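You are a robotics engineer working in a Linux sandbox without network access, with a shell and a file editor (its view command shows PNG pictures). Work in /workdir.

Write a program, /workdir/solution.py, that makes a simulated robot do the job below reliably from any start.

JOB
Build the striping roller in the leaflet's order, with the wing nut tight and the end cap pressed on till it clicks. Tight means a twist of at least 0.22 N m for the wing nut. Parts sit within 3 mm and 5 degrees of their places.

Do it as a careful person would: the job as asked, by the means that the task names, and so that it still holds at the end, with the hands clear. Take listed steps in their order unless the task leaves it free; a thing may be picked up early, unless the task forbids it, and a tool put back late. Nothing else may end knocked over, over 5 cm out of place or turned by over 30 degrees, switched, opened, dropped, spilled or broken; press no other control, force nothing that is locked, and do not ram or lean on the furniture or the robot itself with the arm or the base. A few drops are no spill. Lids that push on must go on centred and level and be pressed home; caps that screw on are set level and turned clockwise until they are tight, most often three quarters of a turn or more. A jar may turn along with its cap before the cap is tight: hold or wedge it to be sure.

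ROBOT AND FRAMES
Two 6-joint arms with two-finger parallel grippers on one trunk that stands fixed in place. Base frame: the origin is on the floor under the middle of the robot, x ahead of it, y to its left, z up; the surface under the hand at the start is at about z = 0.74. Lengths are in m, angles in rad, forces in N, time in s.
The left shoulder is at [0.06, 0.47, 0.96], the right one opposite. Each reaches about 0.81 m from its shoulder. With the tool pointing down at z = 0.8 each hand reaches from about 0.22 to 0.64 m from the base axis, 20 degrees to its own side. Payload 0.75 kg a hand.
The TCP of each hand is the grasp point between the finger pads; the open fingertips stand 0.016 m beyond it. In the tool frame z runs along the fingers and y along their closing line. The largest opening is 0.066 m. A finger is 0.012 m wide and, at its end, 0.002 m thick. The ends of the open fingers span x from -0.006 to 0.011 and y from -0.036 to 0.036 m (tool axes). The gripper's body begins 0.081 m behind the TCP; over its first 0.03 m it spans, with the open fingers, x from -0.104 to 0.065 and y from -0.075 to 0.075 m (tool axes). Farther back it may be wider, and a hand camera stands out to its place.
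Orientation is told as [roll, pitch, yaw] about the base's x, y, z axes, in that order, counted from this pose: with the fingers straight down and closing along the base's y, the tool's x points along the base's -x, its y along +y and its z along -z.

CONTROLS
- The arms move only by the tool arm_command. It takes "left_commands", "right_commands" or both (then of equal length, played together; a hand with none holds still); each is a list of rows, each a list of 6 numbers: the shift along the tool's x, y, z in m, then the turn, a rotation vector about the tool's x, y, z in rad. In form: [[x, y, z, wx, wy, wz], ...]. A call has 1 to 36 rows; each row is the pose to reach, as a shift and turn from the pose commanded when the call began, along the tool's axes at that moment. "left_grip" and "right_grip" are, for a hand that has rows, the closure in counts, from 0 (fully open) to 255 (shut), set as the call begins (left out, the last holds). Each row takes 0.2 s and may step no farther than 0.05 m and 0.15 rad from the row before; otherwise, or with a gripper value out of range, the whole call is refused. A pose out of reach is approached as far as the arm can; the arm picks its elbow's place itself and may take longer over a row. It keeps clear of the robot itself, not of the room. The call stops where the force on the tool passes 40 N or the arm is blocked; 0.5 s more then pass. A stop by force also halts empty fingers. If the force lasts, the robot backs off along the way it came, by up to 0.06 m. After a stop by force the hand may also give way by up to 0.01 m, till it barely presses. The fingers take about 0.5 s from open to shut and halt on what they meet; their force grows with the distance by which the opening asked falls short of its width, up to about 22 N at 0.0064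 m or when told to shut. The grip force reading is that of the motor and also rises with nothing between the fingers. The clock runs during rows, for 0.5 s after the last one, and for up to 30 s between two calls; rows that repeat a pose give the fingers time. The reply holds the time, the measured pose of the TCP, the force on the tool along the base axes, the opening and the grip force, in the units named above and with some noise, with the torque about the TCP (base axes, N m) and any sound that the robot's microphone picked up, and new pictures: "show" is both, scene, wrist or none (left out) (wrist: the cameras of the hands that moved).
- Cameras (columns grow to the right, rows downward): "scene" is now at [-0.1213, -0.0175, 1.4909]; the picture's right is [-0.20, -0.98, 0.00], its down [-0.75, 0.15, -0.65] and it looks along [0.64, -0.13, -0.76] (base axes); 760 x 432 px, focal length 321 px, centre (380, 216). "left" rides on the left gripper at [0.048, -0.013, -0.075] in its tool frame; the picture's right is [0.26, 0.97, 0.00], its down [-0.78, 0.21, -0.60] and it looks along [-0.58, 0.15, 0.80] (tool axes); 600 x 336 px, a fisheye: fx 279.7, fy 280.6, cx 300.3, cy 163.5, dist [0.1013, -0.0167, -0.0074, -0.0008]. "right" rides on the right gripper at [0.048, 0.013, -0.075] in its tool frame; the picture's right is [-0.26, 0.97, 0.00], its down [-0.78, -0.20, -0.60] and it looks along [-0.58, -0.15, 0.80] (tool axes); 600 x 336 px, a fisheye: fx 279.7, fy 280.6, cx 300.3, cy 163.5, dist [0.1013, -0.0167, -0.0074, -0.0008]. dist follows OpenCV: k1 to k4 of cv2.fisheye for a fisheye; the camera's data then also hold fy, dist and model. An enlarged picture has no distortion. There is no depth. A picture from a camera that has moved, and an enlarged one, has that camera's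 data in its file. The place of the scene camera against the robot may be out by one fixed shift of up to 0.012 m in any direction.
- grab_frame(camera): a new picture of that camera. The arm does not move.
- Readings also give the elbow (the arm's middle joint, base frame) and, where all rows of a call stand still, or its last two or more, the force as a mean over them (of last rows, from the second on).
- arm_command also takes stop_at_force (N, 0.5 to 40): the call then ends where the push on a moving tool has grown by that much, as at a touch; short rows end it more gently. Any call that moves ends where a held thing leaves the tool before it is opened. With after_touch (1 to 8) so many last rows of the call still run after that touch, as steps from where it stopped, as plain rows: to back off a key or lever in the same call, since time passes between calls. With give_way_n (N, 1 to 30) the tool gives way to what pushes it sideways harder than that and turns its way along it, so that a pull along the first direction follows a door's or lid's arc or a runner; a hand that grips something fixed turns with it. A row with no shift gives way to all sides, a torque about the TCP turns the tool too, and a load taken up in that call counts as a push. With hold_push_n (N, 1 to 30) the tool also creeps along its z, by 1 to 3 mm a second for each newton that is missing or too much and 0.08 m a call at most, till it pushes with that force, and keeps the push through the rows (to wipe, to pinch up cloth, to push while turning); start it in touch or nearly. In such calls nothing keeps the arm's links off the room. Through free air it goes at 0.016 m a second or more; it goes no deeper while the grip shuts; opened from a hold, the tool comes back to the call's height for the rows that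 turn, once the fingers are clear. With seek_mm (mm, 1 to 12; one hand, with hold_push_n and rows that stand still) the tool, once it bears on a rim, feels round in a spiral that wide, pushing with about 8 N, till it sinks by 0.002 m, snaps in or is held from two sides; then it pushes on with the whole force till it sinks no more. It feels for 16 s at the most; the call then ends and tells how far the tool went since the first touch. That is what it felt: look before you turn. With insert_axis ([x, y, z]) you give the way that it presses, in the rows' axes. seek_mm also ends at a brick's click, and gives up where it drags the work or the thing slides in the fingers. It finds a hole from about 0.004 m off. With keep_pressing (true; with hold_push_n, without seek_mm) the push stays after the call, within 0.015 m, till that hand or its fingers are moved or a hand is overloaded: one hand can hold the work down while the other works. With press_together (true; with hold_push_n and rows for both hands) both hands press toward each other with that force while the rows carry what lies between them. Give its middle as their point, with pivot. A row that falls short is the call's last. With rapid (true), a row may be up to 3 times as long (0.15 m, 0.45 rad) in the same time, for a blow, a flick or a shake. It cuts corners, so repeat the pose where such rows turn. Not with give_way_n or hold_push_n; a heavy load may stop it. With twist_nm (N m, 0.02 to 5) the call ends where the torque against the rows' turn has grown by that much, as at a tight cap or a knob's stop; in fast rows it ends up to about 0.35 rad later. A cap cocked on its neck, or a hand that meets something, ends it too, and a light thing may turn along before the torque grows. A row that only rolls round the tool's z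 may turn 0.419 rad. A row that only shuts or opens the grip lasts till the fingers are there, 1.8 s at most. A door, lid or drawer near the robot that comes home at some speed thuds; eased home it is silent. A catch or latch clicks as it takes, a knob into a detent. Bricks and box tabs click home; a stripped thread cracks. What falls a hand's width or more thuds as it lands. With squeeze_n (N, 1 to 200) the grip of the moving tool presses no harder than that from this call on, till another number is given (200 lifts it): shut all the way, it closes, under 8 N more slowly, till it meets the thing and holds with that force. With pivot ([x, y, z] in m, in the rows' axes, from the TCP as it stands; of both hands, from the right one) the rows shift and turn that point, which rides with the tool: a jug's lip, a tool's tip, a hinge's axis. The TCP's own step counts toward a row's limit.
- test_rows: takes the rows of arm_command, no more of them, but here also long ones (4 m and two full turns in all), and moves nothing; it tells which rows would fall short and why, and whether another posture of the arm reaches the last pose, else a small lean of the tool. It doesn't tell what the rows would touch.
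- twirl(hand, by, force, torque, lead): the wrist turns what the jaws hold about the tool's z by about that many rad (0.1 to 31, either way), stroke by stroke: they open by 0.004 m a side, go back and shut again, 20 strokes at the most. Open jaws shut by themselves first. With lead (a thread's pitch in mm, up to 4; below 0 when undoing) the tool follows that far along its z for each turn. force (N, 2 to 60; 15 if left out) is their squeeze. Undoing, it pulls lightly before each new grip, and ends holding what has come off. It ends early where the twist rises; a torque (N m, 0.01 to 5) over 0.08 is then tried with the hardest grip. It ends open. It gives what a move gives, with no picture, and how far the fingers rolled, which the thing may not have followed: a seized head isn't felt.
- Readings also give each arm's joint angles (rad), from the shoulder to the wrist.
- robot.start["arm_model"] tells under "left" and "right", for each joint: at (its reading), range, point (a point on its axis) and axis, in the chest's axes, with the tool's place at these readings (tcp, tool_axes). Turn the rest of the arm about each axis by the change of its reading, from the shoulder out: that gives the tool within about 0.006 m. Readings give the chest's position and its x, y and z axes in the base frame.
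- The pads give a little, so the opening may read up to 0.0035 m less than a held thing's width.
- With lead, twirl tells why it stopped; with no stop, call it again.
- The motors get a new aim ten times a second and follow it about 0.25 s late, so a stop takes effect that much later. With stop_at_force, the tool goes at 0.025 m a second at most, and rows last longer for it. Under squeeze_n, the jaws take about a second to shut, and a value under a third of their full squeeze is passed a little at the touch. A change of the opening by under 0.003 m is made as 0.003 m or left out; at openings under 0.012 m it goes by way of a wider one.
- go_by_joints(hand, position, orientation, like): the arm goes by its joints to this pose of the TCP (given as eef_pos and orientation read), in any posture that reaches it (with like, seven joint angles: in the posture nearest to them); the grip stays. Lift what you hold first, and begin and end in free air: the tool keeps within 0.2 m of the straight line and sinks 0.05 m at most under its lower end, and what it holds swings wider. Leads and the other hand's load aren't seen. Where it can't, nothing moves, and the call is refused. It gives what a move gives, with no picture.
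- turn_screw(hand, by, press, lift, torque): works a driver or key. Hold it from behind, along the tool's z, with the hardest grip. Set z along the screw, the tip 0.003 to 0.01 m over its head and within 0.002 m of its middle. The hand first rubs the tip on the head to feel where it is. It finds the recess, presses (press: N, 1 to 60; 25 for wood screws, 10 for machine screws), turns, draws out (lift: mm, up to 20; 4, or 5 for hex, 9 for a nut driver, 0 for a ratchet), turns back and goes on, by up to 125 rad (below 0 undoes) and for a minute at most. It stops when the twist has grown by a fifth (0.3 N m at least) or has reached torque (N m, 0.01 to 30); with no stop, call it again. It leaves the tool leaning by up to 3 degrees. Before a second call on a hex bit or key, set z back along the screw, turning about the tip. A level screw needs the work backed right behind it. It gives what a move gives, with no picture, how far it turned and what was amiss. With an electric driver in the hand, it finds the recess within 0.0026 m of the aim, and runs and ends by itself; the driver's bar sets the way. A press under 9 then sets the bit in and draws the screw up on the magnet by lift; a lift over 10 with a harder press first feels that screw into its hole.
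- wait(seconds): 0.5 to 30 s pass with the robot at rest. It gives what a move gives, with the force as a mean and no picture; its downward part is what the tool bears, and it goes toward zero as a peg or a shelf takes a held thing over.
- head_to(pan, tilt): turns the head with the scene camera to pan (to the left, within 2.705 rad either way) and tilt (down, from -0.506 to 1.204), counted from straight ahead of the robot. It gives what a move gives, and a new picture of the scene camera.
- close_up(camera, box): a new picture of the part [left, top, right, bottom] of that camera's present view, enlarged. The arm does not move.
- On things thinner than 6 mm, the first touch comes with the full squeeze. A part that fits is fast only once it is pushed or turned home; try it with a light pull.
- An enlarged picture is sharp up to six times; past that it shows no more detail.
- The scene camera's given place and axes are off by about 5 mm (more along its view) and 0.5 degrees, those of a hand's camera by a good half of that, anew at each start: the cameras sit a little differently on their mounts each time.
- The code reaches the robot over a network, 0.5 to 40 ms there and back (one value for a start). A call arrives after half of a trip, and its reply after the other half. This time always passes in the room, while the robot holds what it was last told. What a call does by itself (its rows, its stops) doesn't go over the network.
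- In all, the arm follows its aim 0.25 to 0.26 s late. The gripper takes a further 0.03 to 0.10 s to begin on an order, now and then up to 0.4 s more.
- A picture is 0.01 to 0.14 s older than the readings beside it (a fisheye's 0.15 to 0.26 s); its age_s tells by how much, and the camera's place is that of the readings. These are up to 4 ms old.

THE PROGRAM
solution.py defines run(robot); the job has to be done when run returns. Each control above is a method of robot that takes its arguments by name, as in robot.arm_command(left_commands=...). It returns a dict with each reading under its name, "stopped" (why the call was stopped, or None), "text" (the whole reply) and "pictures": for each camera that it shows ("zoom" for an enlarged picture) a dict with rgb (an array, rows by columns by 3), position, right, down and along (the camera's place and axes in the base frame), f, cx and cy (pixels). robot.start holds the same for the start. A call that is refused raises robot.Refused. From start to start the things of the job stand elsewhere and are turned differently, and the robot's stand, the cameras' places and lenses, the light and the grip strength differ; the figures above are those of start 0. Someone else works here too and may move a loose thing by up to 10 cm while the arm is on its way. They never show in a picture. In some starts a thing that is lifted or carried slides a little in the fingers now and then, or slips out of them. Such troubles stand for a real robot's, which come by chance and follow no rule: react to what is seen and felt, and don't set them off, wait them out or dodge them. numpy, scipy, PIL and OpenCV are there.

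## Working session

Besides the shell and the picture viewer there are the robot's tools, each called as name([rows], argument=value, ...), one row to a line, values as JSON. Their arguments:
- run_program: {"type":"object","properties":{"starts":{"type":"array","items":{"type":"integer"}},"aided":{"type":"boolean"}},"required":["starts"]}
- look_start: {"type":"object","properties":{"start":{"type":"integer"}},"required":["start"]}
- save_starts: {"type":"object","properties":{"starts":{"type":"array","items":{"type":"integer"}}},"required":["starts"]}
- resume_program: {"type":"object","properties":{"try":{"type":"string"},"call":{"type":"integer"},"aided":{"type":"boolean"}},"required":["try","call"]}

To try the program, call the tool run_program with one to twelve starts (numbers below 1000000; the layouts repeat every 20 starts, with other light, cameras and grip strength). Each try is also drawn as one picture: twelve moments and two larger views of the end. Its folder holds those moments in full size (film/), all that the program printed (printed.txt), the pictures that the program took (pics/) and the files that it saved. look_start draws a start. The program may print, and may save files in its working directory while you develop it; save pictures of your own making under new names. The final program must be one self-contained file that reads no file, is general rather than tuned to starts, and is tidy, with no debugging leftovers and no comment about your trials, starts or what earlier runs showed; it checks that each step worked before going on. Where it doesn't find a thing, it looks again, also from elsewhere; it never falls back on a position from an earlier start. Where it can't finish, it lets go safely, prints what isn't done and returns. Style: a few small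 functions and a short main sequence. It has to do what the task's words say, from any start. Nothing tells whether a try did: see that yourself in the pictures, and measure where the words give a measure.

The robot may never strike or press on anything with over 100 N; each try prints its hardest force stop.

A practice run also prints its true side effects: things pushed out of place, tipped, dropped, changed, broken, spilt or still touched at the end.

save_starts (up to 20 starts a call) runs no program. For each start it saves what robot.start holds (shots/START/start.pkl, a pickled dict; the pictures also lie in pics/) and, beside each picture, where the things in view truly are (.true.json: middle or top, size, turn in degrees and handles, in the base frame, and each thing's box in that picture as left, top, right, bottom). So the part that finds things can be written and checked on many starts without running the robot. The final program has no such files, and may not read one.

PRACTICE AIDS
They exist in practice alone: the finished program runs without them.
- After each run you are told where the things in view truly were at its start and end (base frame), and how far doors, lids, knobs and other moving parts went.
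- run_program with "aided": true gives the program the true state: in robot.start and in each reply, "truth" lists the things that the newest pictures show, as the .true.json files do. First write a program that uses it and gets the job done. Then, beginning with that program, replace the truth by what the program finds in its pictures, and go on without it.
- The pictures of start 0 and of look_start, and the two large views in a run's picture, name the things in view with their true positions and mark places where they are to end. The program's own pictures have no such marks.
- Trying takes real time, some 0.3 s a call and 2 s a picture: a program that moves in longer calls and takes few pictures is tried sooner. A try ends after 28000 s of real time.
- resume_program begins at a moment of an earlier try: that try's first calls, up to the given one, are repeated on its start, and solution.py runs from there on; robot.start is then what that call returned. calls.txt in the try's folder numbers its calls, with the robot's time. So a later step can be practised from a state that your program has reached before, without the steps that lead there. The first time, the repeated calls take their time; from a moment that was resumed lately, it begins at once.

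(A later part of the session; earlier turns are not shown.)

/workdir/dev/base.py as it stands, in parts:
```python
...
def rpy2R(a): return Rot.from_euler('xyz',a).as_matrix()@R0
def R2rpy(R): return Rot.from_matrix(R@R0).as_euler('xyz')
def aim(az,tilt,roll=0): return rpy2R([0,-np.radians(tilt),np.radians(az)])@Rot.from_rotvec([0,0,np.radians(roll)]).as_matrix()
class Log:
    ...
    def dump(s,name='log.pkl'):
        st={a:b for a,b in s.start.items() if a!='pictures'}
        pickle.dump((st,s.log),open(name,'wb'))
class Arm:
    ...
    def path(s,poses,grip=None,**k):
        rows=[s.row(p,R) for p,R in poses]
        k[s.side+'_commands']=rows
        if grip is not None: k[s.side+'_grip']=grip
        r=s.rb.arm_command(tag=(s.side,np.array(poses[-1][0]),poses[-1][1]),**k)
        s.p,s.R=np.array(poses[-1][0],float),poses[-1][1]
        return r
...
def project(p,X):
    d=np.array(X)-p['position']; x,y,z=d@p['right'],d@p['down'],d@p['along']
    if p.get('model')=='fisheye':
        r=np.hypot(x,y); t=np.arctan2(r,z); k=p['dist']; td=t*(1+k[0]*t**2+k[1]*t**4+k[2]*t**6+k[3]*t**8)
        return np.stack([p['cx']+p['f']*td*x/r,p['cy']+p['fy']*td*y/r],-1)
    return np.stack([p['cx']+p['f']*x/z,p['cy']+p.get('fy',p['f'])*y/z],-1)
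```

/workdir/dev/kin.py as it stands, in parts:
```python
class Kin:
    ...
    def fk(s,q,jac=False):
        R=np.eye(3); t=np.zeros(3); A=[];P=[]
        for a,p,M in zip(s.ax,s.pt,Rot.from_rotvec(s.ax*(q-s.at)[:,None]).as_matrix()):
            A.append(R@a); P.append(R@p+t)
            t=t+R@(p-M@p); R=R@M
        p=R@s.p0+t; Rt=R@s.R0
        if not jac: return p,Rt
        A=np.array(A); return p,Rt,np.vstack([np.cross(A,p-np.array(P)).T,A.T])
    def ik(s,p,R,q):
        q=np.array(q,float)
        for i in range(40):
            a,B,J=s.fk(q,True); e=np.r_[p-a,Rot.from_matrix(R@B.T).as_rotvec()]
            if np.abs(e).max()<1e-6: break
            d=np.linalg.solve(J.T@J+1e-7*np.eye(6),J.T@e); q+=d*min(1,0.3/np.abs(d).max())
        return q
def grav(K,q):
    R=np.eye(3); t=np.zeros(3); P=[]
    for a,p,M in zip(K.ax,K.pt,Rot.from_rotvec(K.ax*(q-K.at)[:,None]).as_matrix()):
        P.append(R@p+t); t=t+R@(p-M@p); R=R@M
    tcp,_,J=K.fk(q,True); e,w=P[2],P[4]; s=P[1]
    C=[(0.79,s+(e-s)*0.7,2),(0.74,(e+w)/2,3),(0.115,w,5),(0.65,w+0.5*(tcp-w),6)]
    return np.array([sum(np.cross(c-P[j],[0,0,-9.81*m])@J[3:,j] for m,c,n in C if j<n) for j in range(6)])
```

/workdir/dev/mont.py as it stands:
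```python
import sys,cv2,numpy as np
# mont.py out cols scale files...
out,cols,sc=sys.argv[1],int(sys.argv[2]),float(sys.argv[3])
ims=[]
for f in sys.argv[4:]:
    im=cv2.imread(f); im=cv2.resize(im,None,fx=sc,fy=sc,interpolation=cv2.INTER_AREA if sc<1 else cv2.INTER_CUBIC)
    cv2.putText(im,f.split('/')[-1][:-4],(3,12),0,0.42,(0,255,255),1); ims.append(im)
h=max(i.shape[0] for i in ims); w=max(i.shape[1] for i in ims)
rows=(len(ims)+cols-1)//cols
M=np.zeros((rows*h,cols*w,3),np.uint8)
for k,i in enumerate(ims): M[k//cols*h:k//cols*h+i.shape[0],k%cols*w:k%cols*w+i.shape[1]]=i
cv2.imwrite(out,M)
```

View /workdir/v/a.png

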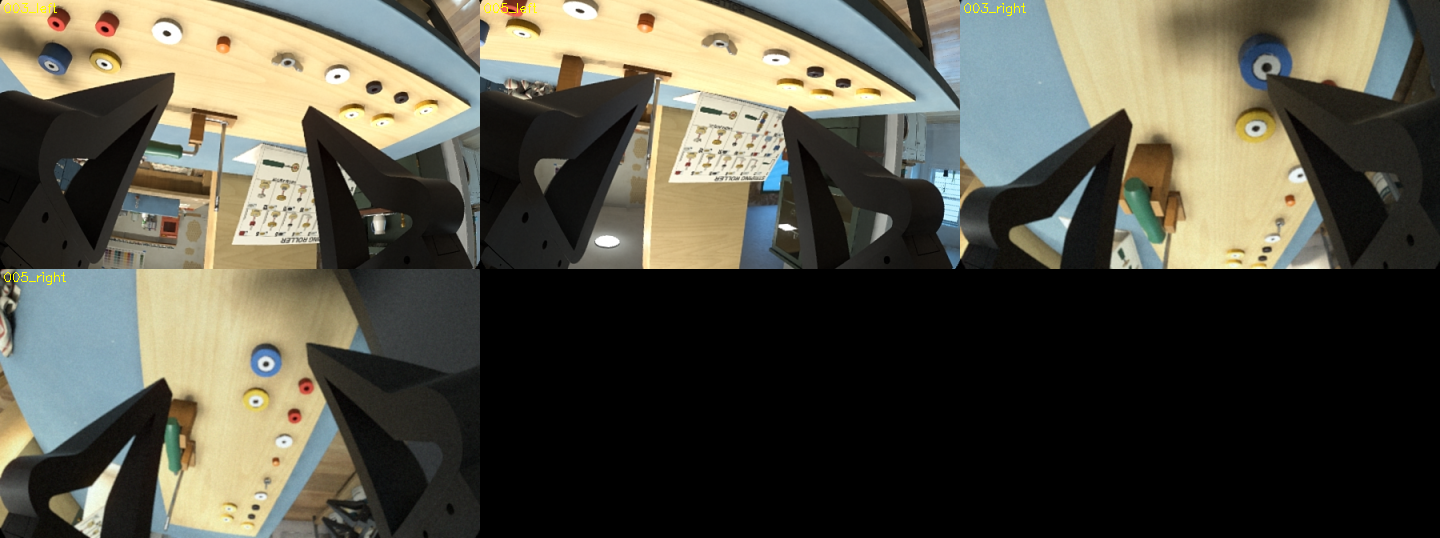

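```bash
cd /workdir/dev; cat > arm2.py <<'E'
UP=np.array([0,0,1.])
def turn(v): return Rot.from_rotvec(v).as_matrix()
def rotvec(R): return Rot.from_matrix(R).as_rotvec()
class Arm2:
    def __init__(s,rb,side):
        s.rb=rb; s.side=side; s.K=Kin(rb.start,side); s.sh=s.K.pt[1]
        s.q=s.K.at.copy(); s.read(); s.cp,s.cR=s.p.copy(),s.R.copy(); s.slip=np.zeros(6); s.bias=np.zeros(6)
    def read(s):
        l=s.rb.last; s.p=np.array(l[s.side+'_eef_pos']); s.R=rpy2R(l[s.side+'_orientation'])
        s.q=s.K.ik(s.p,s.R,np.array(l[s.side+'_joint angles'])[s.K.J]); s.width=l[s.side+'_gripper_width']
    def az(s,p): return np.degrees(np.arctan2(p[1]-s.sh[1],p[0]-s.sh[0]))
    def offs(s,q,slip):
        t=grav(s.K,q)
        c=np.array([0,-4-2.17*t[1],-2.6*t[2],0,-1.5,0]); h=np.array([2+0.2*t[1],3.5+1.65*t[1],2.2*t[2],1.5,2.5,1.5])
        return (c+h*slip)/1000+s.bias
    def send(s,poses,grip=None,**k):
        P=[]; p0,Ra=s.cp,s.cR
        for p,R in poses:
            w=rotvec(Ra.T@R); n=int(max(1,np.ceil(np.linalg.norm(p-p0)/0.048),np.ceil(np.linalg.norm(w)/0.145)))
            P+=[(p0+(p-p0)*t,Ra@turn(w*t)) for t in np.arange(1,n+1)/n]; p0,Ra=p,R
        if grip is not None: k[s.side+'_grip']=int(grip)
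        for i in range(0,len(P),36):
            k[s.side+'_commands']=[np.r_[s.cR.T@(p-s.cp),rotvec(s.cR.T@R)].tolist() for p,R in P[i:i+36]]
            r=s.rb.arm_command(tag=(s.side,*P[i:i+36][-1]),**k); s.cp,s.cR=P[i:i+36][-1]; s.read()
            if r['stopped'] or 'out of reach' in r['text']:
                print('!!',r['stopped'],[l for l in r['text'].split('\n') if not l.startswith(('left','right_','right j','chest','head','clock')) or 'reach' in l]); break
        return r
    def follow(s,poses,hold=1,**k):
        q=s.q; out=[]; slip=s.slip.copy(); moved=np.zeros(6)
        for p,R in poses:
            qn=s.K.ik(p,R,q); dq=qn-q; new=np.clip(slip+dq/0.0007,-1,1)
            if not out and np.abs(new-slip)[1:3].max()>0.5: out.append(s.K.fk(q+s.offs(q,new)))
            moved=np.where(new*slip>0,moved+np.abs(dq),np.abs(dq))
            slip=new; q=qn; out.append(s.K.fk(q+s.offs(q,slip)))
        s.slip=slip; s.goal=q
        r=s.send(out+out[-1:]*hold,**k)
        return r
    def line(s,p,R=None,step=0.03,**k):
        R=s.R if R is None else R; p=np.array(p,float); w=rotvec(s.R.T@R); d=np.linalg.norm(p-s.p)
        n=int(max(1,np.ceil(d/step),np.ceil(np.linalg.norm(w)/0.12)))
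        T=list(np.arange(1,n+1)/n)
        if d/n>0.004: T=T[:-1]+[1-0.4/n,1-0.1/n,1]
        return s.follow([(s.p+(p-s.p)*t,s.R@turn(w*t)) for t in T],**k)
    def settle(s,p,R,tol=0.0007,n=5):
        for i in range(n):
            if np.linalg.norm(s.p-p)<tol: break
            s.line(p,R)
            s.bias+=0.5*np.clip(s.goal-s.q,-0.005,0.005)
        return np.linalg.norm(s.p-p)
    def grip(s,g,n=3,**k): return s.send([(s.cp,s.cR)]*n,grip=g,**k)
    def jump(s,p,R):
        q=s.K.ik(p,R,np.array([s.q[0],0.3,1.4,0,1.0,0]))
        like=np.zeros(7); like[s.K.J]=q
        r=s.rb.go_by_joints(hand=s.side,position=list(map(float,p)),orientation=R2rpy(R).tolist(),like=like.tolist())
        s.cp,s.cR=np.array(p,float),R; s.read(); return r
def snap(rb,name,cam,box=None):
    r=rb.close_up(camera=cam,box=[float(b) for b in box]) if box is not None else rb.grab_frame(camera=cam)
    p=r['pictures']['zoom' if box is not None else cam]
    cv2.imwrite(name+'.png',p['rgb'][:,:,::-1]); rb.log[-1]=rb.log[-1][:3]+(name,)
    return r
def truth(r,name,near):
    T=[t for t in r.get('truth',[]) if t['name']==name]
    return min(T,key=lambda t:np.linalg.norm(np.array(t['centre'])-near)) if T else None
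def spy(rb,name,X,w=45):
    u,v=project(rb.scene,X); return snap(rb,name,'scene',[u-w*1.76,v-w,u+w*1.76,v+w])
def run(robot):
    rb=Log(robot)
    try: main(rb)
    finally: rb.dump()
E
cat > e6.py <<'E'
def main(rb):
    L=Arm2(rb,'left'); Rr=Arm2(rb,'right')
    Rr.jump([0.30,-0.30,1.05],aim(20,0)); L.jump([0.45,0.30,1.0],aim(-25,45))
    rb.scene=rb.head_to(pan=0.0,tilt=0.75)['pictures']['scene']
    c=np.array([0.541,0.181,0.756]); az=L.az(c); R=aim(az,53); u=np.array([np.cos(np.radians(az)),np.sin(np.radians(az)),0])
    for i,(back,h) in enumerate([(0.06,0.08),(0.04,0.05),(0.02,0.03),(0.005,0.025)]):
        g=c-back*u+h*UP; L.line(g,R); print('err',(L.p-g)*1000,rotvec(L.R@R.T)*1000); e=L.settle(g,R); print('  ',(L.p-g)*1000,rotvec(L.R@R.T)*1000,len(rb.log))
        snap(rb,f'a{i}','left'); snap(rb,f'z{i}','left',[200,20,400,220])
    for i in range(9):
        g=c-0.005*u+(0.022-0.002*i)*UP; L.line(g,R); print(i,(L.p-g)*1000,rb.last['left_contact_force'])
    snap(rb,'z4','left',[200,20,400,220]); spy(rb,'s0',c)
    L.grip(255,5); print(L.width,rb.last['left_gripper_force'])
    snap(rb,'z5','left',[200,20,400,220])
    L.line(L.p+0.08*UP,R)
    r=snap(rb,'z6','left',[220,40,380,200]); print(L.p,truth(r,'end disc',L.p))
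    ax=np.array([0.605,-0.038,0.927]); R=aim(L.az(ax),53)
    L.line(L.p*[1,1,0]+[0,0,0.98]); L.line(ax+[0,0,0.04],R); L.settle(ax+[0,0,0.04],R)
    r=snap(rb,'z7','left',[220,20,380,180]); print(L.p,truth(r,'end disc',L.p)); spy(rb,'s1',ax)
    Rr.jump([0.50,-0.14,0.97],aim(40,50)); snap(rb,'r0','right');  snap(rb,'r1','right',[230,80,390,240])
E
cat base.py kin.py arm2.py e6.py > ../solution.py
```

```text
(no output)
```

run_program(starts=[0], aided=true)

```text
start 0: the program ran to its end; ended at 53 s after 53 calls; force stops 0; side effects: none; picture: runs/011_start0/film.png
truly, at the start (base frame, m): end disc middle [0.541, 0.181, 0.756], turned -135.0 degrees; narrow foam ring middle [0.658, 0.191, 0.757], turned -135.0 degrees; short spacer middle [0.59, 0.23, 0.756], turned -135.0 degrees; narrow foam ring middle [0.714, 0.248, 0.757], turned -135.0 degrees; long spacer middle [0.336, -0.025, 0.76], turned -135.0 degrees; wide foam ring middle [0.318, -0.148, 0.765], turned -135.0 degrees; long spacer middle [0.29, -0.071, 0.76], turned -135.0 degrees; narrow foam ring middle [0.375, -0.092, 0.757], turned -135.0 degrees; short spacer middle [0.636, 0.276, 0.756], turned -135.0 degrees; narrow foam ring middle [0.689, 0.329, 0.757], turned -135.0 degrees; end disc middle [0.385, 0.025, 0.756], turned -135.0 degrees; wing nut middle [0.488, 0.127, 0.76], turned -135.0 degrees; end cap middle [0.431, 0.071, 0.76], turned -135.0 degrees; roller frame middle [0.541, -0.102, 0.84], turned -135.0 degrees; roller parts board middle [0.544, 0.021, 0.789], turned -135.0 degrees
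truly, at the end (base frame, m): end disc middle [0.591, 0.11, 0.756], turned -138.0 degrees; narrow foam ring middle [0.658, 0.191, 0.757], turned -135.0 degrees; short spacer middle [0.59, 0.23, 0.756], turned -135.0 degrees; narrow foam ring middle [0.714, 0.248, 0.757], turned -135.0 degrees; long spacer middle [0.336, -0.025, 0.76], turned -135.0 degrees; wide foam ring middle [0.318, -0.148, 0.765], turned -135.0 degrees; long spacer middle [0.29, -0.071, 0.76], turned -135.0 degrees; narrow foam ring middle [0.375, -0.092, 0.757], turned -135.0 degrees; short spacer middle [0.636, 0.276, 0.756], turned -135.0 degrees; narrow foam ring middle [0.689, 0.329, 0.757], turned -135.0 degrees; end disc middle [0.385, 0.025, 0.756], turned -135.0 degrees; wing nut middle [0.488, 0.127, 0.76], turned -135.0 degrees; end cap middle [0.431, 0.071, 0.76], turned -135.0 degrees; roller frame middle [0.541, -0.102, 0.84], turned -135.0 degrees; roller parts board middle [0.544, 0.021, 0.789], turned -135.0 degrees; striping roller leaflet middle [0.938, -0.013, 0.873], turned -141.0 degrees
err [-2.2693  0.7988 -1.7   ] [5.6682 9.4557 2.0307]
   [ 0.5307  0.3988 -0.2   ] [-0.5336  5.0015  4.0436] 7
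err [-0.9129  0.3992 -0.1   ] [ 1.5602  2.591  -1.9693]
   [1.1871 2.1992 0.4   ] [ 6.7206 -1.6953  3.8091] 15
err [-1.0564 -1.1004 -0.9   ] [ 2.0718 -1.226  -3.7747]
   [ 0.2436  0.3996 -0.5   ] [ 2.078   1.1105 -2.3732] 19
err [-1.0141 -1.3751 -0.6   ] [ 2.5939  0.7991 -1.5752]
   [ 0.0859 -0.2751  0.1   ] [ 1.0438 -0.5999 -0.372 ] 24
0 [-0.6141  0.0249 -1.1   ] [-3.5, 2.3, 3.4]
1 [-0.2141 -0.0751 -0.8   ] [-4.2, 1.5, 2.6]
2 [-0.5141 -0.0751 -0.8   ] [-2.8, 1.4, 3.0]
3 [ 0.2859 -0.8751  0.4   ] [-5.3, 3.4, 4.4]
4 [ 1.1859 -0.5751  2.3   ] [-3.7, 3.1, 4.5]
5 [ 2.0859 -1.4751  4.2   ] [-2.3, 0.9, 6.7]
6 [ 2.2859 -1.9751  6.    ] [-2.7, 1.3, 7.6]
7 [ 3.3859 -2.6751  7.7   ] [-4.6, 1.8, 9.1]
8 [ 3.9859 -3.1751  9.7   ] [1.3, -0.8, 10.0]
0.0 17.0
[0.5406 0.1801 0.8523] {'name': 'end disc', 'centre': [0.591, 0.11, 0.756], 'size': [0.034, 0.034, 0.008], 'yaw': -138.0, 'tilt': 0, 'foot_top_z': [0.752, 0.76]}
[ 0.6055 -0.0382  0.9732] {'name': 'end disc', 'centre': [0.591, 0.11, 0.756], 'size': [0.034, 0.034, 0.008], 'yaw': -138.0, 'tilt': 0, 'foot_top_z': [0.752, 0.76]}
```

```bash
cd /workdir; P=runs/011_start0; python3 dev/mont.py v/a.png 4 0.62 $P/z[0-7].png $P/s?.png $P/r?.png
```

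```text
(no output)
```

View /workdir/v/a.png

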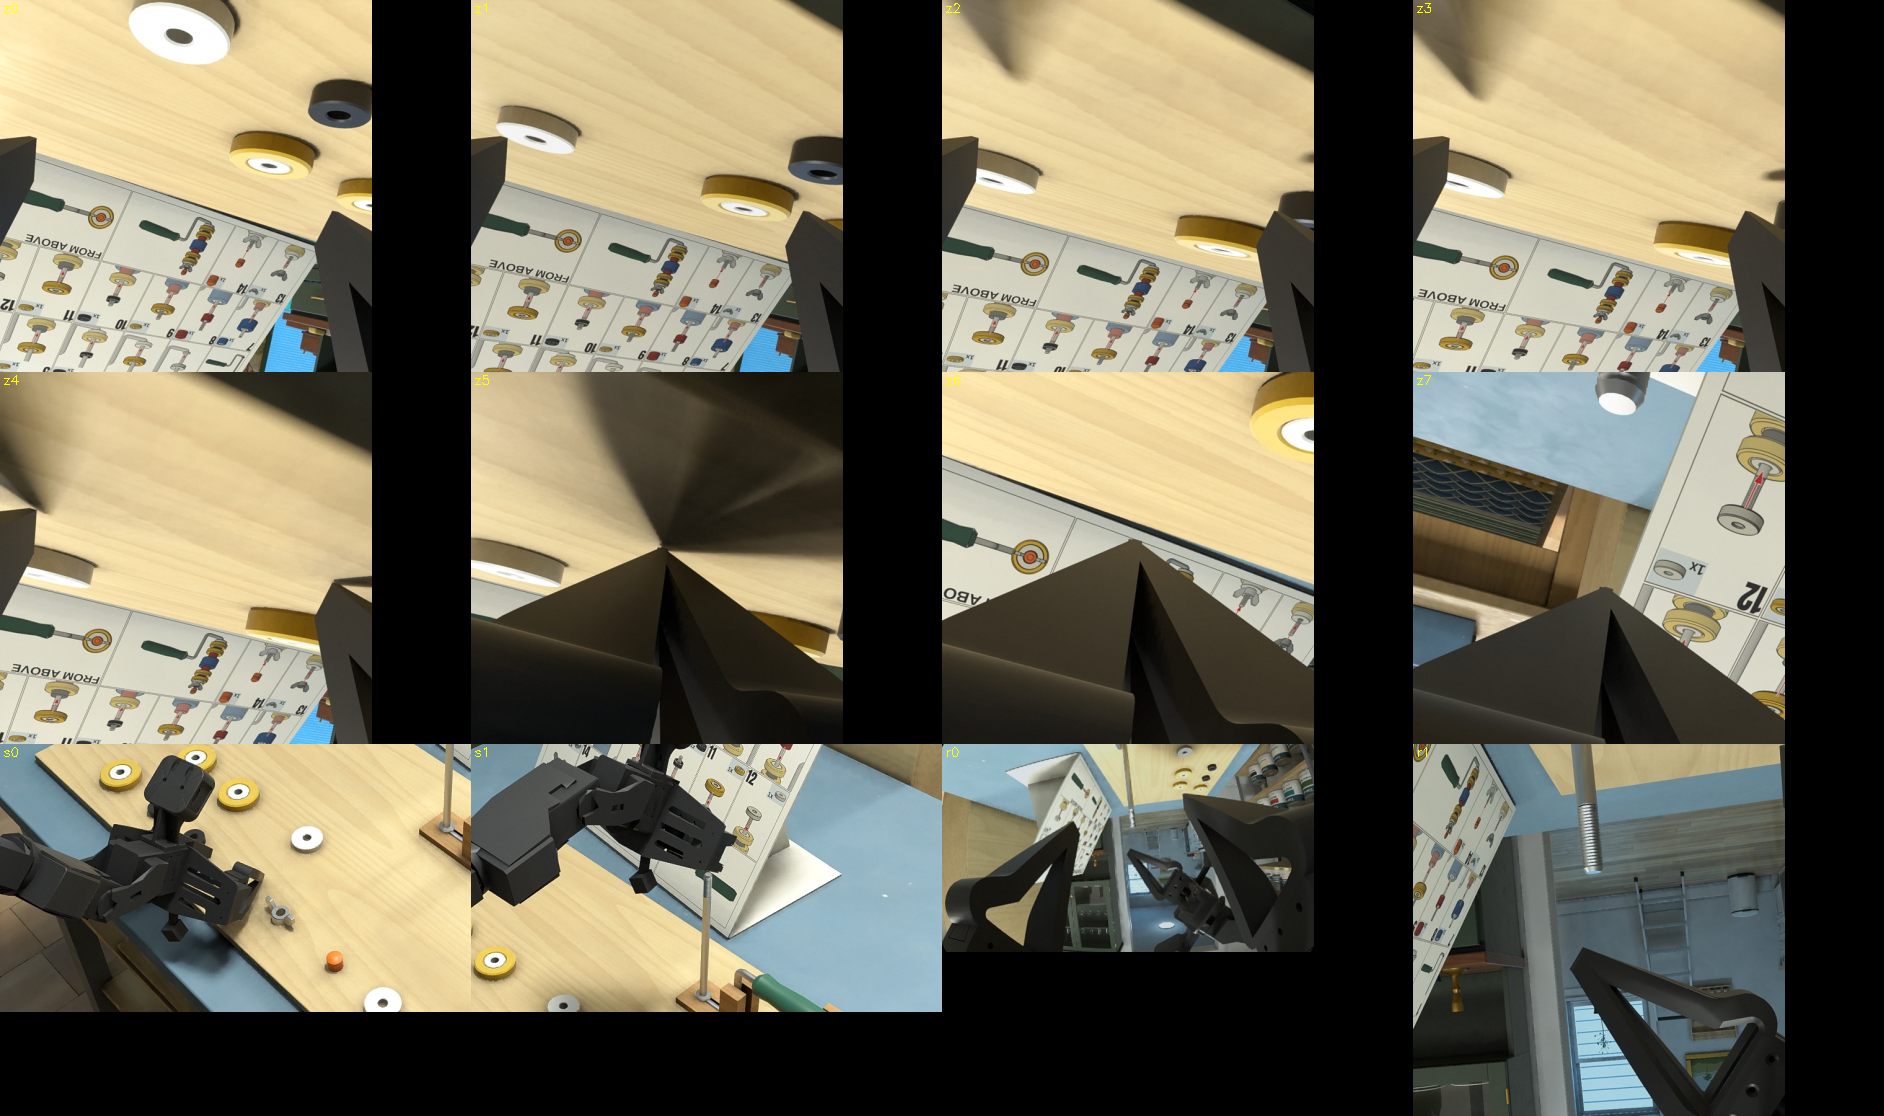

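```bash
cd /workdir; cat > /tmp/a.py <<'E'
import sys,json; sys.path.insert(0,'/workdir/dev')
from base import *
from scipy.optimize import least_squares
def cam(f):
    p=json.load(open(f)); return {k:np.array(v) if isinstance(v,list) else v for k,v in p.items()}
A=cam('runs/002_start0/pics/010_zoom.json'); B=cam('runs/002_start0/pics/009_zoom.json')
X=np.array([[0.59,0.23,0.761],[0.541,0.1805,0.760],[0.385,0.025,0.760],[0.336,-0.025,0.768],[0.375,-0.092,0.763]])
U=np.array([[180.5,33.5],[245.5,93.5],[488,314],[581,390],[703.5,329.5]])
def mod(p,x):
    p=dict(p); R=Rot.from_rotvec(x[3:]).as_matrix(); p['position']=p['position']+x[:3]
    for k in('right','down','along'): p[k]=R@p[k]
    return p
s=least_squares(lambda x:np.r_[(project(mod(A,x),X)-U).ravel(),x[:3]/0.008*0.7,x[3:]/0.008*0.7],np.zeros(6)); print(s.x,s.fun[:10])
b=mod(B,s.x)
s=least_squares(lambda x:np.r_[project(b,[x[0],x[1],0.927])-[330.5,54],project(b,x)-[323.5,247]],[0.6,-0.04,0.77]); print(s.x,s.fun)
E
python3 /tmp/a.py
```

```text
[ 0.0036  0.0031 -0.0055 -0.006  -0.0001  0.0015] [ 0.2441  0.1962  0.1077 -0.3861 -0.593   0.7792  0.3359  0.0409 -0.0722 -0.6339]
[ 0.6069 -0.0384  0.7628] [ 0.3968  0.0161 -0.4399 -0.0179]
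```

```bash
cd /workdir; ls; ls dev runs; cat dev/base.py dev/kin.py dev/arm2.py dev/e6.py
```

```text
dev
pics
runs
shots
solution.py
start0
v
dev:
arm2.py
base.py
e1.py
e2.py
e3.py
e4.py
e5.py
e6.py
kin.py
mont.py
plot.py

runs:
002_start0
003_start1
003_start2
003_start3
003_start4
003_start5
003_start6
004_start0
005_start0
006_start1
007_start1
008_start1
009_start0
009_start1
009_start2
010_start0
010_start1
010_start2
011_start0
import numpy as np, cv2, pickle, time
from scipy.spatial.transform import Rotation as Rot
np.set_printoptions(precision=4,suppress=True,linewidth=160)
R0=np.diag([-1.,1,-1])
def rpy2R(a): return Rot.from_euler('xyz',a).as_matrix()@R0
def R2rpy(R): return Rot.from_matrix(R@R0).as_euler('xyz')
def aim(az,tilt,roll=0): return rpy2R([0,-np.radians(tilt),np.radians(az)])@Rot.from_rotvec([0,0,np.radians(roll)]).as_matrix()
class Log:
    def __init__(s,robot):
        s.r=robot; s.start=robot.start; s.Refused=robot.Refused; s.log=[]; s.last=dict(robot.start)
    def __getattr__(s,n):
        def f(tag=None,**k):
            r=getattr(s.r,n)(**k)
            q={a:b for a,b in r.items() if a!='pictures'}
            q['pictures']={c:{a:b for a,b in p.items() if a!='rgb'} for c,p in r.get('pictures',{}).items()}
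            s.log.append((n,k,q,tag)); s.last.update(r)
            return r
        return f
    def dump(s,name='log.pkl'):
        st={a:b for a,b in s.start.items() if a!='pictures'}
        pickle.dump((st,s.log),open(name,'wb'))
class Arm:
    def __init__(s,robot,side):
        s.rb=robot; s.side=side; s.p,s.R=s.meas()
    def meas(s):
        l=s.rb.last; return np.array(l[s.side+'_eef_pos']),rpy2R(l[s.side+'_orientation'])
    def joints(s,p,R,**k):
        r=s.rb.go_by_joints(hand=s.side,position=list(map(float,p)),orientation=list(map(float,R2rpy(R))),tag=(s.side,np.array(p),R),**k)
        s.p,s.R=np.array(p,float),R; return r
    def row(s,p,R): return [float(x) for x in np.r_[s.R.T@(np.array(p)-s.p),Rot.from_matrix(s.R.T@R).as_rotvec()]]
    def path(s,poses,grip=None,**k):
        rows=[s.row(p,R) for p,R in poses]
        k[s.side+'_commands']=rows
        if grip is not None: k[s.side+'_grip']=grip
        r=s.rb.arm_command(tag=(s.side,np.array(poses[-1][0]),poses[-1][1]),**k)
        s.p,s.R=np.array(poses[-1][0],float),poses[-1][1]
        return r
    def to(s,p,R=None,step=0.03,hold=0,**k):
        R=s.R if R is None else R; p=np.array(p,float)
        w=Rot.from_matrix(s.R.T@R).as_rotvec()
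        n=int(max(1,np.ceil(np.linalg.norm(p-s.p)/step),np.ceil(np.linalg.norm(w)/0.12)))
        P=[(s.p+(p-s.p)*t,s.R@Rot.from_rotvec(w*t).as_matrix()) for t in np.arange(1,n+1)/n]
        P+=P[-1:]*hold
        for i in range(0,len(P),36): r=s.path(P[i:i+36],**k)
        return r
def project(p,X):
    d=np.array(X)-p['position']; x,y,z=d@p['right'],d@p['down'],d@p['along']
    if p.get('model')=='fisheye':
        r=np.hypot(x,y); t=np.arctan2(r,z); k=p['dist']; td=t*(1+k[0]*t**2+k[1]*t**4+k[2]*t**6+k[3]*t**8)
        return np.stack([p['cx']+p['f']*td*x/r,p['cy']+p['fy']*td*y/r],-1)
    return np.stack([p['cx']+p['f']*x/z,p['cy']+p.get('fy',p['f'])*y/z],-1)
class Kin:
    def __init__(s,start,side):
        m=start['arm_model'][side]; J=[0,1,3,4,5,6]; s.J=J
        c=np.array(start['chest position'])
        s.at=np.array(m['at'])[J]; s.pt=np.array(m['point'])[J]+c
        a=np.array(m['axis'])[J]; s.ax=a/np.linalg.norm(a,axis=1)[:,None]
        s.p0=np.array(m['tcp'])+c; s.R0=Rot.from_matrix(np.array(m['tool_axes']).T).as_matrix()
        s.range=np.array(m['range'])[J]
    def fk(s,q,jac=False):
        R=np.eye(3); t=np.zeros(3); A=[];P=[]
        for a,p,M in zip(s.ax,s.pt,Rot.from_rotvec(s.ax*(q-s.at)[:,None]).as_matrix()):
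            A.append(R@a); P.append(R@p+t)
            t=t+R@(p-M@p); R=R@M
        p=R@s.p0+t; Rt=R@s.R0
        if not jac: return p,Rt
        A=np.array(A); return p,Rt,np.vstack([np.cross(A,p-np.array(P)).T,A.T])
    def ik(s,p,R,q):
        q=np.array(q,float)
        for i in range(40):
            a,B,J=s.fk(q,True); e=np.r_[p-a,Rot.from_matrix(R@B.T).as_rotvec()]
            if np.abs(e).max()<1e-6: break
            d=np.linalg.solve(J.T@J+1e-7*np.eye(6),J.T@e); q+=d*min(1,0.3/np.abs(d).max())
        return q
def grav(K,q):
    R=np.eye(3); t=np.zeros(3); P=[]
    for a,p,M in zip(K.ax,K.pt,Rot.from_rotvec(K.ax*(q-K.at)[:,None]).as_matrix()):
        P.append(R@p+t); t=t+R@(p-M@p); R=R@M
    tcp,_,J=K.fk(q,True); e,w=P[2],P[4]; s=P[1]
    C=[(0.79,s+(e-s)*0.7,2),(0.74,(e+w)/2,3),(0.115,w,5),(0.65,w+0.5*(tcp-w),6)]
    return np.array([sum(np.cross(c-P[j],[0,0,-9.81*m])@J[3:,j] for m,c,n in C if j<n) for j in range(6)])
UP=np.array([0,0,1.])
def turn(v): return Rot.from_rotvec(v).as_matrix()
def rotvec(R): return Rot.from_matrix(R).as_rotvec()
class Arm2:
    def __init__(s,rb,side):
        s.rb=rb; s.side=side; s.K=Kin(rb.start,side); s.sh=s.K.pt[1]
        s.q=s.K.at.copy(); s.read(); s.cp,s.cR=s.p.copy(),s.R.copy(); s.slip=np.zeros(6); s.bias=np.zeros(6)
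    def read(s):
        l=s.rb.last; s.p=np.array(l[s.side+'_eef_pos']); s.R=rpy2R(l[s.side+'_orientation'])
        s.q=s.K.ik(s.p,s.R,np.array(l[s.side+'_joint angles'])[s.K.J]); s.width=l[s.side+'_gripper_width']
    def az(s,p): return np.degrees(np.arctan2(p[1]-s.sh[1],p[0]-s.sh[0]))
    def offs(s,q,slip):
        t=grav(s.K,q)
        c=np.array([0,-4-2.17*t[1],-2.6*t[2],0,-1.5,0]); h=np.array([2+0.2*t[1],3.5+1.65*t[1],2.2*t[2],1.5,2.5,1.5])
        return (c+h*slip)/1000+s.bias
    def send(s,poses,grip=None,**k):
        P=[]; p0,Ra=s.cp,s.cR
        for p,R in poses:
            w=rotvec(Ra.T@R); n=int(max(1,np.ceil(np.linalg.norm(p-p0)/0.048),np.ceil(np.linalg.norm(w)/0.145)))
            P+=[(p0+(p-p0)*t,Ra@turn(w*t)) for t in np.arange(1,n+1)/n]; p0,Ra=p,R
        if grip is not None: k[s.side+'_grip']=int(grip)
        for i in range(0,len(P),36):
            k[s.side+'_commands']=[np.r_[s.cR.T@(p-s.cp),rotvec(s.cR.T@R)].tolist() for p,R in P[i:i+36]]
            r=s.rb.arm_command(tag=(s.side,*P[i:i+36][-1]),**k); s.cp,s.cR=P[i:i+36][-1]; s.read()
            if r['stopped'] or 'out of reach' in r['text']:
                print('!!',r['stopped'],[l for l in r['text'].split('\n') if not l.startswith(('left','right_','right j','chest','head','clock')) or 'reach' in l]); break
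        return r
    def follow(s,poses,hold=1,**k):
        q=s.q; out=[]; slip=s.slip.copy(); moved=np.zeros(6)
        for p,R in poses:
            qn=s.K.ik(p,R,q); dq=qn-q; new=np.clip(slip+dq/0.0007,-1,1)
            if not out and np.abs(new-slip)[1:3].max()>0.5: out.append(s.K.fk(q+s.offs(q,new)))
            moved=np.where(new*slip>0,moved+np.abs(dq),np.abs(dq))
            slip=new; q=qn; out.append(s.K.fk(q+s.offs(q,slip)))
        s.slip=slip; s.goal=q
        r=s.send(out+out[-1:]*hold,**k)
        return r
    def line(s,p,R=None,step=0.03,**k):
        R=s.R if R is None else R; p=np.array(p,float); w=rotvec(s.R.T@R); d=np.linalg.norm(p-s.p)
        n=int(max(1,np.ceil(d/step),np.ceil(np.linalg.norm(w)/0.12)))
        T=list(np.arange(1,n+1)/n)
        if d/n>0.004: T=T[:-1]+[1-0.4/n,1-0.1/n,1]
        return s.follow([(s.p+(p-s.p)*t,s.R@turn(w*t)) for t in T],**k)
    def settle(s,p,R,tol=0.0007,n=5):
        for i in range(n):
            if np.linalg.norm(s.p-p)<tol: break
            s.line(p,R)
            s.bias+=0.5*np.clip(s.goal-s.q,-0.005,0.005)
        return np.linalg.norm(s.p-p)
    def grip(s,g,n=3,**k): return s.send([(s.cp,s.cR)]*n,grip=g,**k)
    def jump(s,p,R):
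        q=s.K.ik(p,R,np.array([s.q[0],0.3,1.4,0,1.0,0]))
        like=np.zeros(7); like[s.K.J]=q
        r=s.rb.go_by_joints(hand=s.side,position=list(map(float,p)),orientation=R2rpy(R).tolist(),like=like.tolist())
        s.cp,s.cR=np.array(p,float),R; s.read(); return r
def snap(rb,name,cam,box=None):
    r=rb.close_up(camera=cam,box=[float(b) for b in box]) if box is not None else rb.grab_frame(camera=cam)
    p=r['pictures']['zoom' if box is not None else cam]
    cv2.imwrite(name+'.png',p['rgb'][:,:,::-1]); rb.log[-1]=rb.log[-1][:3]+(name,)
    return r
def truth(r,name,near):
    T=[t for t in r.get('truth',[]) if t['name']==name]
    return min(T,key=lambda t:np.linalg.norm(np.array(t['centre'])-near)) if T else None
def spy(rb,name,X,w=45):
    u,v=project(rb.scene,X); return snap(rb,name,'scene',[u-w*1.76,v-w,u+w*1.76,v+w])
def run(robot):
    rb=Log(robot)
    try: main(rb)
    finally: rb.dump()
def main(rb):
    L=Arm2(rb,'left'); Rr=Arm2(rb,'right')
    Rr.jump([0.30,-0.30,1.05],aim(20,0)); L.jump([0.45,0.30,1.0],aim(-25,45))
    rb.scene=rb.head_to(pan=0.0,tilt=0.75)['pictures']['scene']
    c=np.array([0.541,0.181,0.756]); az=L.az(c); R=aim(az,53); u=np.array([np.cos(np.radians(az)),np.sin(np.radians(az)),0])
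    for i,(back,h) in enumerate([(0.06,0.08),(0.04,0.05),(0.02,0.03),(0.005,0.025)]):
        g=c-back*u+h*UP; L.line(g,R); print('err',(L.p-g)*1000,rotvec(L.R@R.T)*1000); e=L.settle(g,R); print('  ',(L.p-g)*1000,rotvec(L.R@R.T)*1000,len(rb.log))
        snap(rb,f'a{i}','left'); snap(rb,f'z{i}','left',[200,20,400,220])
    for i in range(9):
        g=c-0.005*u+(0.022-0.002*i)*UP; L.line(g,R); print(i,(L.p-g)*1000,rb.last['left_contact_force'])
    snap(rb,'z4','left',[200,20,400,220]); spy(rb,'s0',c)
    L.grip(255,5); print(L.width,rb.last['left_gripper_force'])
    snap(rb,'z5','left',[200,20,400,220])
    L.line(L.p+0.08*UP,R)
    r=snap(rb,'z6','left',[220,40,380,200]); print(L.p,truth(r,'end disc',L.p))
    ax=np.array([0.605,-0.038,0.927]); R=aim(L.az(ax),53)
    L.line(L.p*[1,1,0]+[0,0,0.98]); L.line(ax+[0,0,0.04],R); L.settle(ax+[0,0,0.04],R)
    r=snap(rb,'z7','left',[220,20,380,180]); print(L.p,truth(r,'end disc',L.p)); spy(rb,'s1',ax)
    Rr.jump([0.50,-0.14,0.97],aim(40,50)); snap(rb,'r0','right');  snap(rb,'r1','right',[230,80,390,240])
```

View /workdir/start0/pics/000_scene.png

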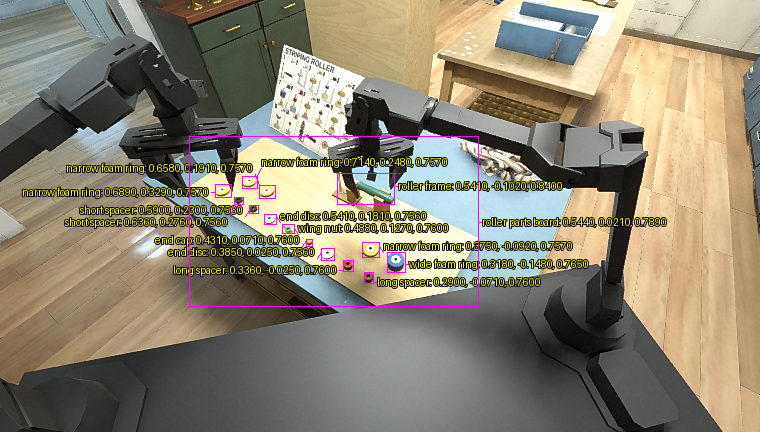

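```bash
cd /workdir; ls runs/011_start0 runs/011_start0/pics runs/011_start0/film; cat runs/011_start0/printed.txt; cat dev/mont.py; cat dev/plot.py; python3 dev/mont.py v/a.png 4 0.7 runs/011_start0/z*.png
```

```text
runs/011_start0:
a0.png
a1.png
a2.png
a3.png
calls.txt
film
film.png
log.pkl
pics
printed.txt
r0.png
r1.png
s0.png
s1.png
solution.py
z0.png
z1.png
z2.png
z3.png
z4.png
z5.png
z6.png
z7.png

runs/011_start0/film:
00_0s.png
01_5s.png
02_10s.png
03_16s.png
04_22s.png
05_27s.png
06_27s.png
07_34s.png
08_39s.png
09_44s.png
10_50s.png
11_53s.png

runs/011_start0/pics:
000_left.json
000_left.png
000_right.json
000_right.png
000_scene.json
000_scene.png
003_scene.json
003_scene.png
009_left.json
009_left.png
010_zoom.json
010_zoom.png
018_left.json
018_left.png
019_zoom.json
019_zoom.png
022_left.json
022_left.png
023_zoom.json
023_zoom.png
028_left.json
028_left.png
029_zoom.json
029_zoom.png
041_zoom.json
041_zoom.png
042_zoom.json
042_zoom.png
044_zoom.json
044_zoom.png
047_zoom.json
047_zoom.png
057_zoom.json
057_zoom.png
058_zoom.json
058_zoom.png
060_right.json
060_right.png
061_zoom.json
061_zoom.png
err [-2.2693  0.7988 -1.7   ] [5.6682 9.4557 2.0307]
   [ 0.5307  0.3988 -0.2   ] [-0.5336  5.0015  4.0436] 7
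err [-0.9129  0.3992 -0.1   ] [ 1.5602  2.591  -1.9693]
   [1.1871 2.1992 0.4   ] [ 6.7206 -1.6953  3.8091] 15
err [-1.0564 -1.1004 -0.9   ] [ 2.0718 -1.226  -3.7747]
   [ 0.2436  0.3996 -0.5   ] [ 2.078   1.1105 -2.3732] 19
err [-1.0141 -1.3751 -0.6   ] [ 2.5939  0.7991 -1.5752]
   [ 0.0859 -0.2751  0.1   ] [ 1.0438 -0.5999 -0.372 ] 24
0 [-0.6141  0.0249 -1.1   ] [-3.5, 2.3, 3.4]
1 [-0.2141 -0.0751 -0.8   ] [-4.2, 1.5, 2.6]
2 [-0.5141 -0.0751 -0.8   ] [-2.8, 1.4, 3.0]
3 [ 0.2859 -0.8751  0.4   ] [-5.3, 3.4, 4.4]
4 [ 1.1859 -0.5751  2.3   ] [-3.7, 3.1, 4.5]
5 [ 2.0859 -1.4751  4.2   ] [-2.3, 0.9, 6.7]
6 [ 2.2859 -1.9751  6.    ] [-2.7, 1.3, 7.6]
7 [ 3.3859 -2.6751  7.7   ] [-4.6, 1.8, 9.1]
8 [ 3.9859 -3.1751  9.7   ] [1.3, -0.8, 10.0]
0.0 17.0
[0.5406 0.1801 0.8523] {'name': 'end disc', 'centre': [0.591, 0.11, 0.756], 'size': [0.034, 0.034, 0.008], 'yaw': -138.0, 'tilt': 0, 'foot_top_z': [0.752, 0.76]}
[ 0.6055 -0.0382  0.9732] {'name': 'end disc', 'centre': [0.591, 0.11, 0.756], 'size': [0.034, 0.034, 0.008], 'yaw': -138.0, 'tilt': 0, 'foot_top_z': [0.752, 0.76]}
import sys,cv2,numpy as np
# mont.py out cols scale files...
out,cols,sc=sys.argv[1],int(sys.argv[2]),float(sys.argv[3])
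ims=[]
for f in sys.argv[4:]:
    im=cv2.imread(f); im=cv2.resize(im,None,fx=sc,fy=sc,interpolation=cv2.INTER_AREA if sc<1 else cv2.INTER_CUBIC)
    cv2.putText(im,f.split('/')[-1][:-4],(3,12),0,0.42,(0,255,255),1); ims.append(im)
h=max(i.shape[0] for i in ims); w=max(i.shape[1] for i in ims)
rows=(len(ims)+cols-1)//cols
M=np.zeros((rows*h,cols*w,3),np.uint8)
for k,i in enumerate(ims): M[k//cols*h:k//cols*h+i.shape[0],k%cols*w:k%cols*w+i.shape[1]]=i
cv2.imwrite(out,M)
import cv2,numpy as np
COL=[(200,0,0),(0,0,220),(0,150,0),(0,140,220),(160,0,160),(0,0,0)]
def panel(series,w=260,h=220,title='',line=True):
    im=np.full((h,w,3),255,np.uint8)
    X=np.concatenate([np.asarray(s[0],float) for s in series]);Y=np.concatenate([np.asarray(s[1],float) for s in series])
    x0,x1,y0,y1=X.min(),X.max()+1e-9,Y.min(),Y.max()+1e-9
    f=lambda x,y:(int(8+(x-x0)/(x1-x0)*(w-16)),int(h-16-(y-y0)/(y1-y0)*(h-34)))
    if y0<0<y1: cv2.line(im,f(x0,0),f(x1,0),(200,200,200))
    for c,(x,y) in zip(COL,series):
        P=[f(a,b) for a,b in zip(x,y)]
        for p in P: cv2.circle(im,p,1,c,-1)
        if line: cv2.polylines(im,[np.array(P)],False,c,1,cv2.LINE_AA)
    cv2.putText(im,f'{title} y {y0:.4g}..{y1:.4g}',(2,12),0,0.4,(0,0,0)); cv2.putText(im,f'x {x0:.4g}..{x1:.4g}',(2,h-3),0,0.4,(0,0,0))
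    cv2.rectangle(im,(0,0),(w-1,h-1),(150,150,150)); return im
def grid(P,name='/workdir/v/a.png'): cv2.imwrite(name,np.vstack([np.hstack(r) for r in P]))
```

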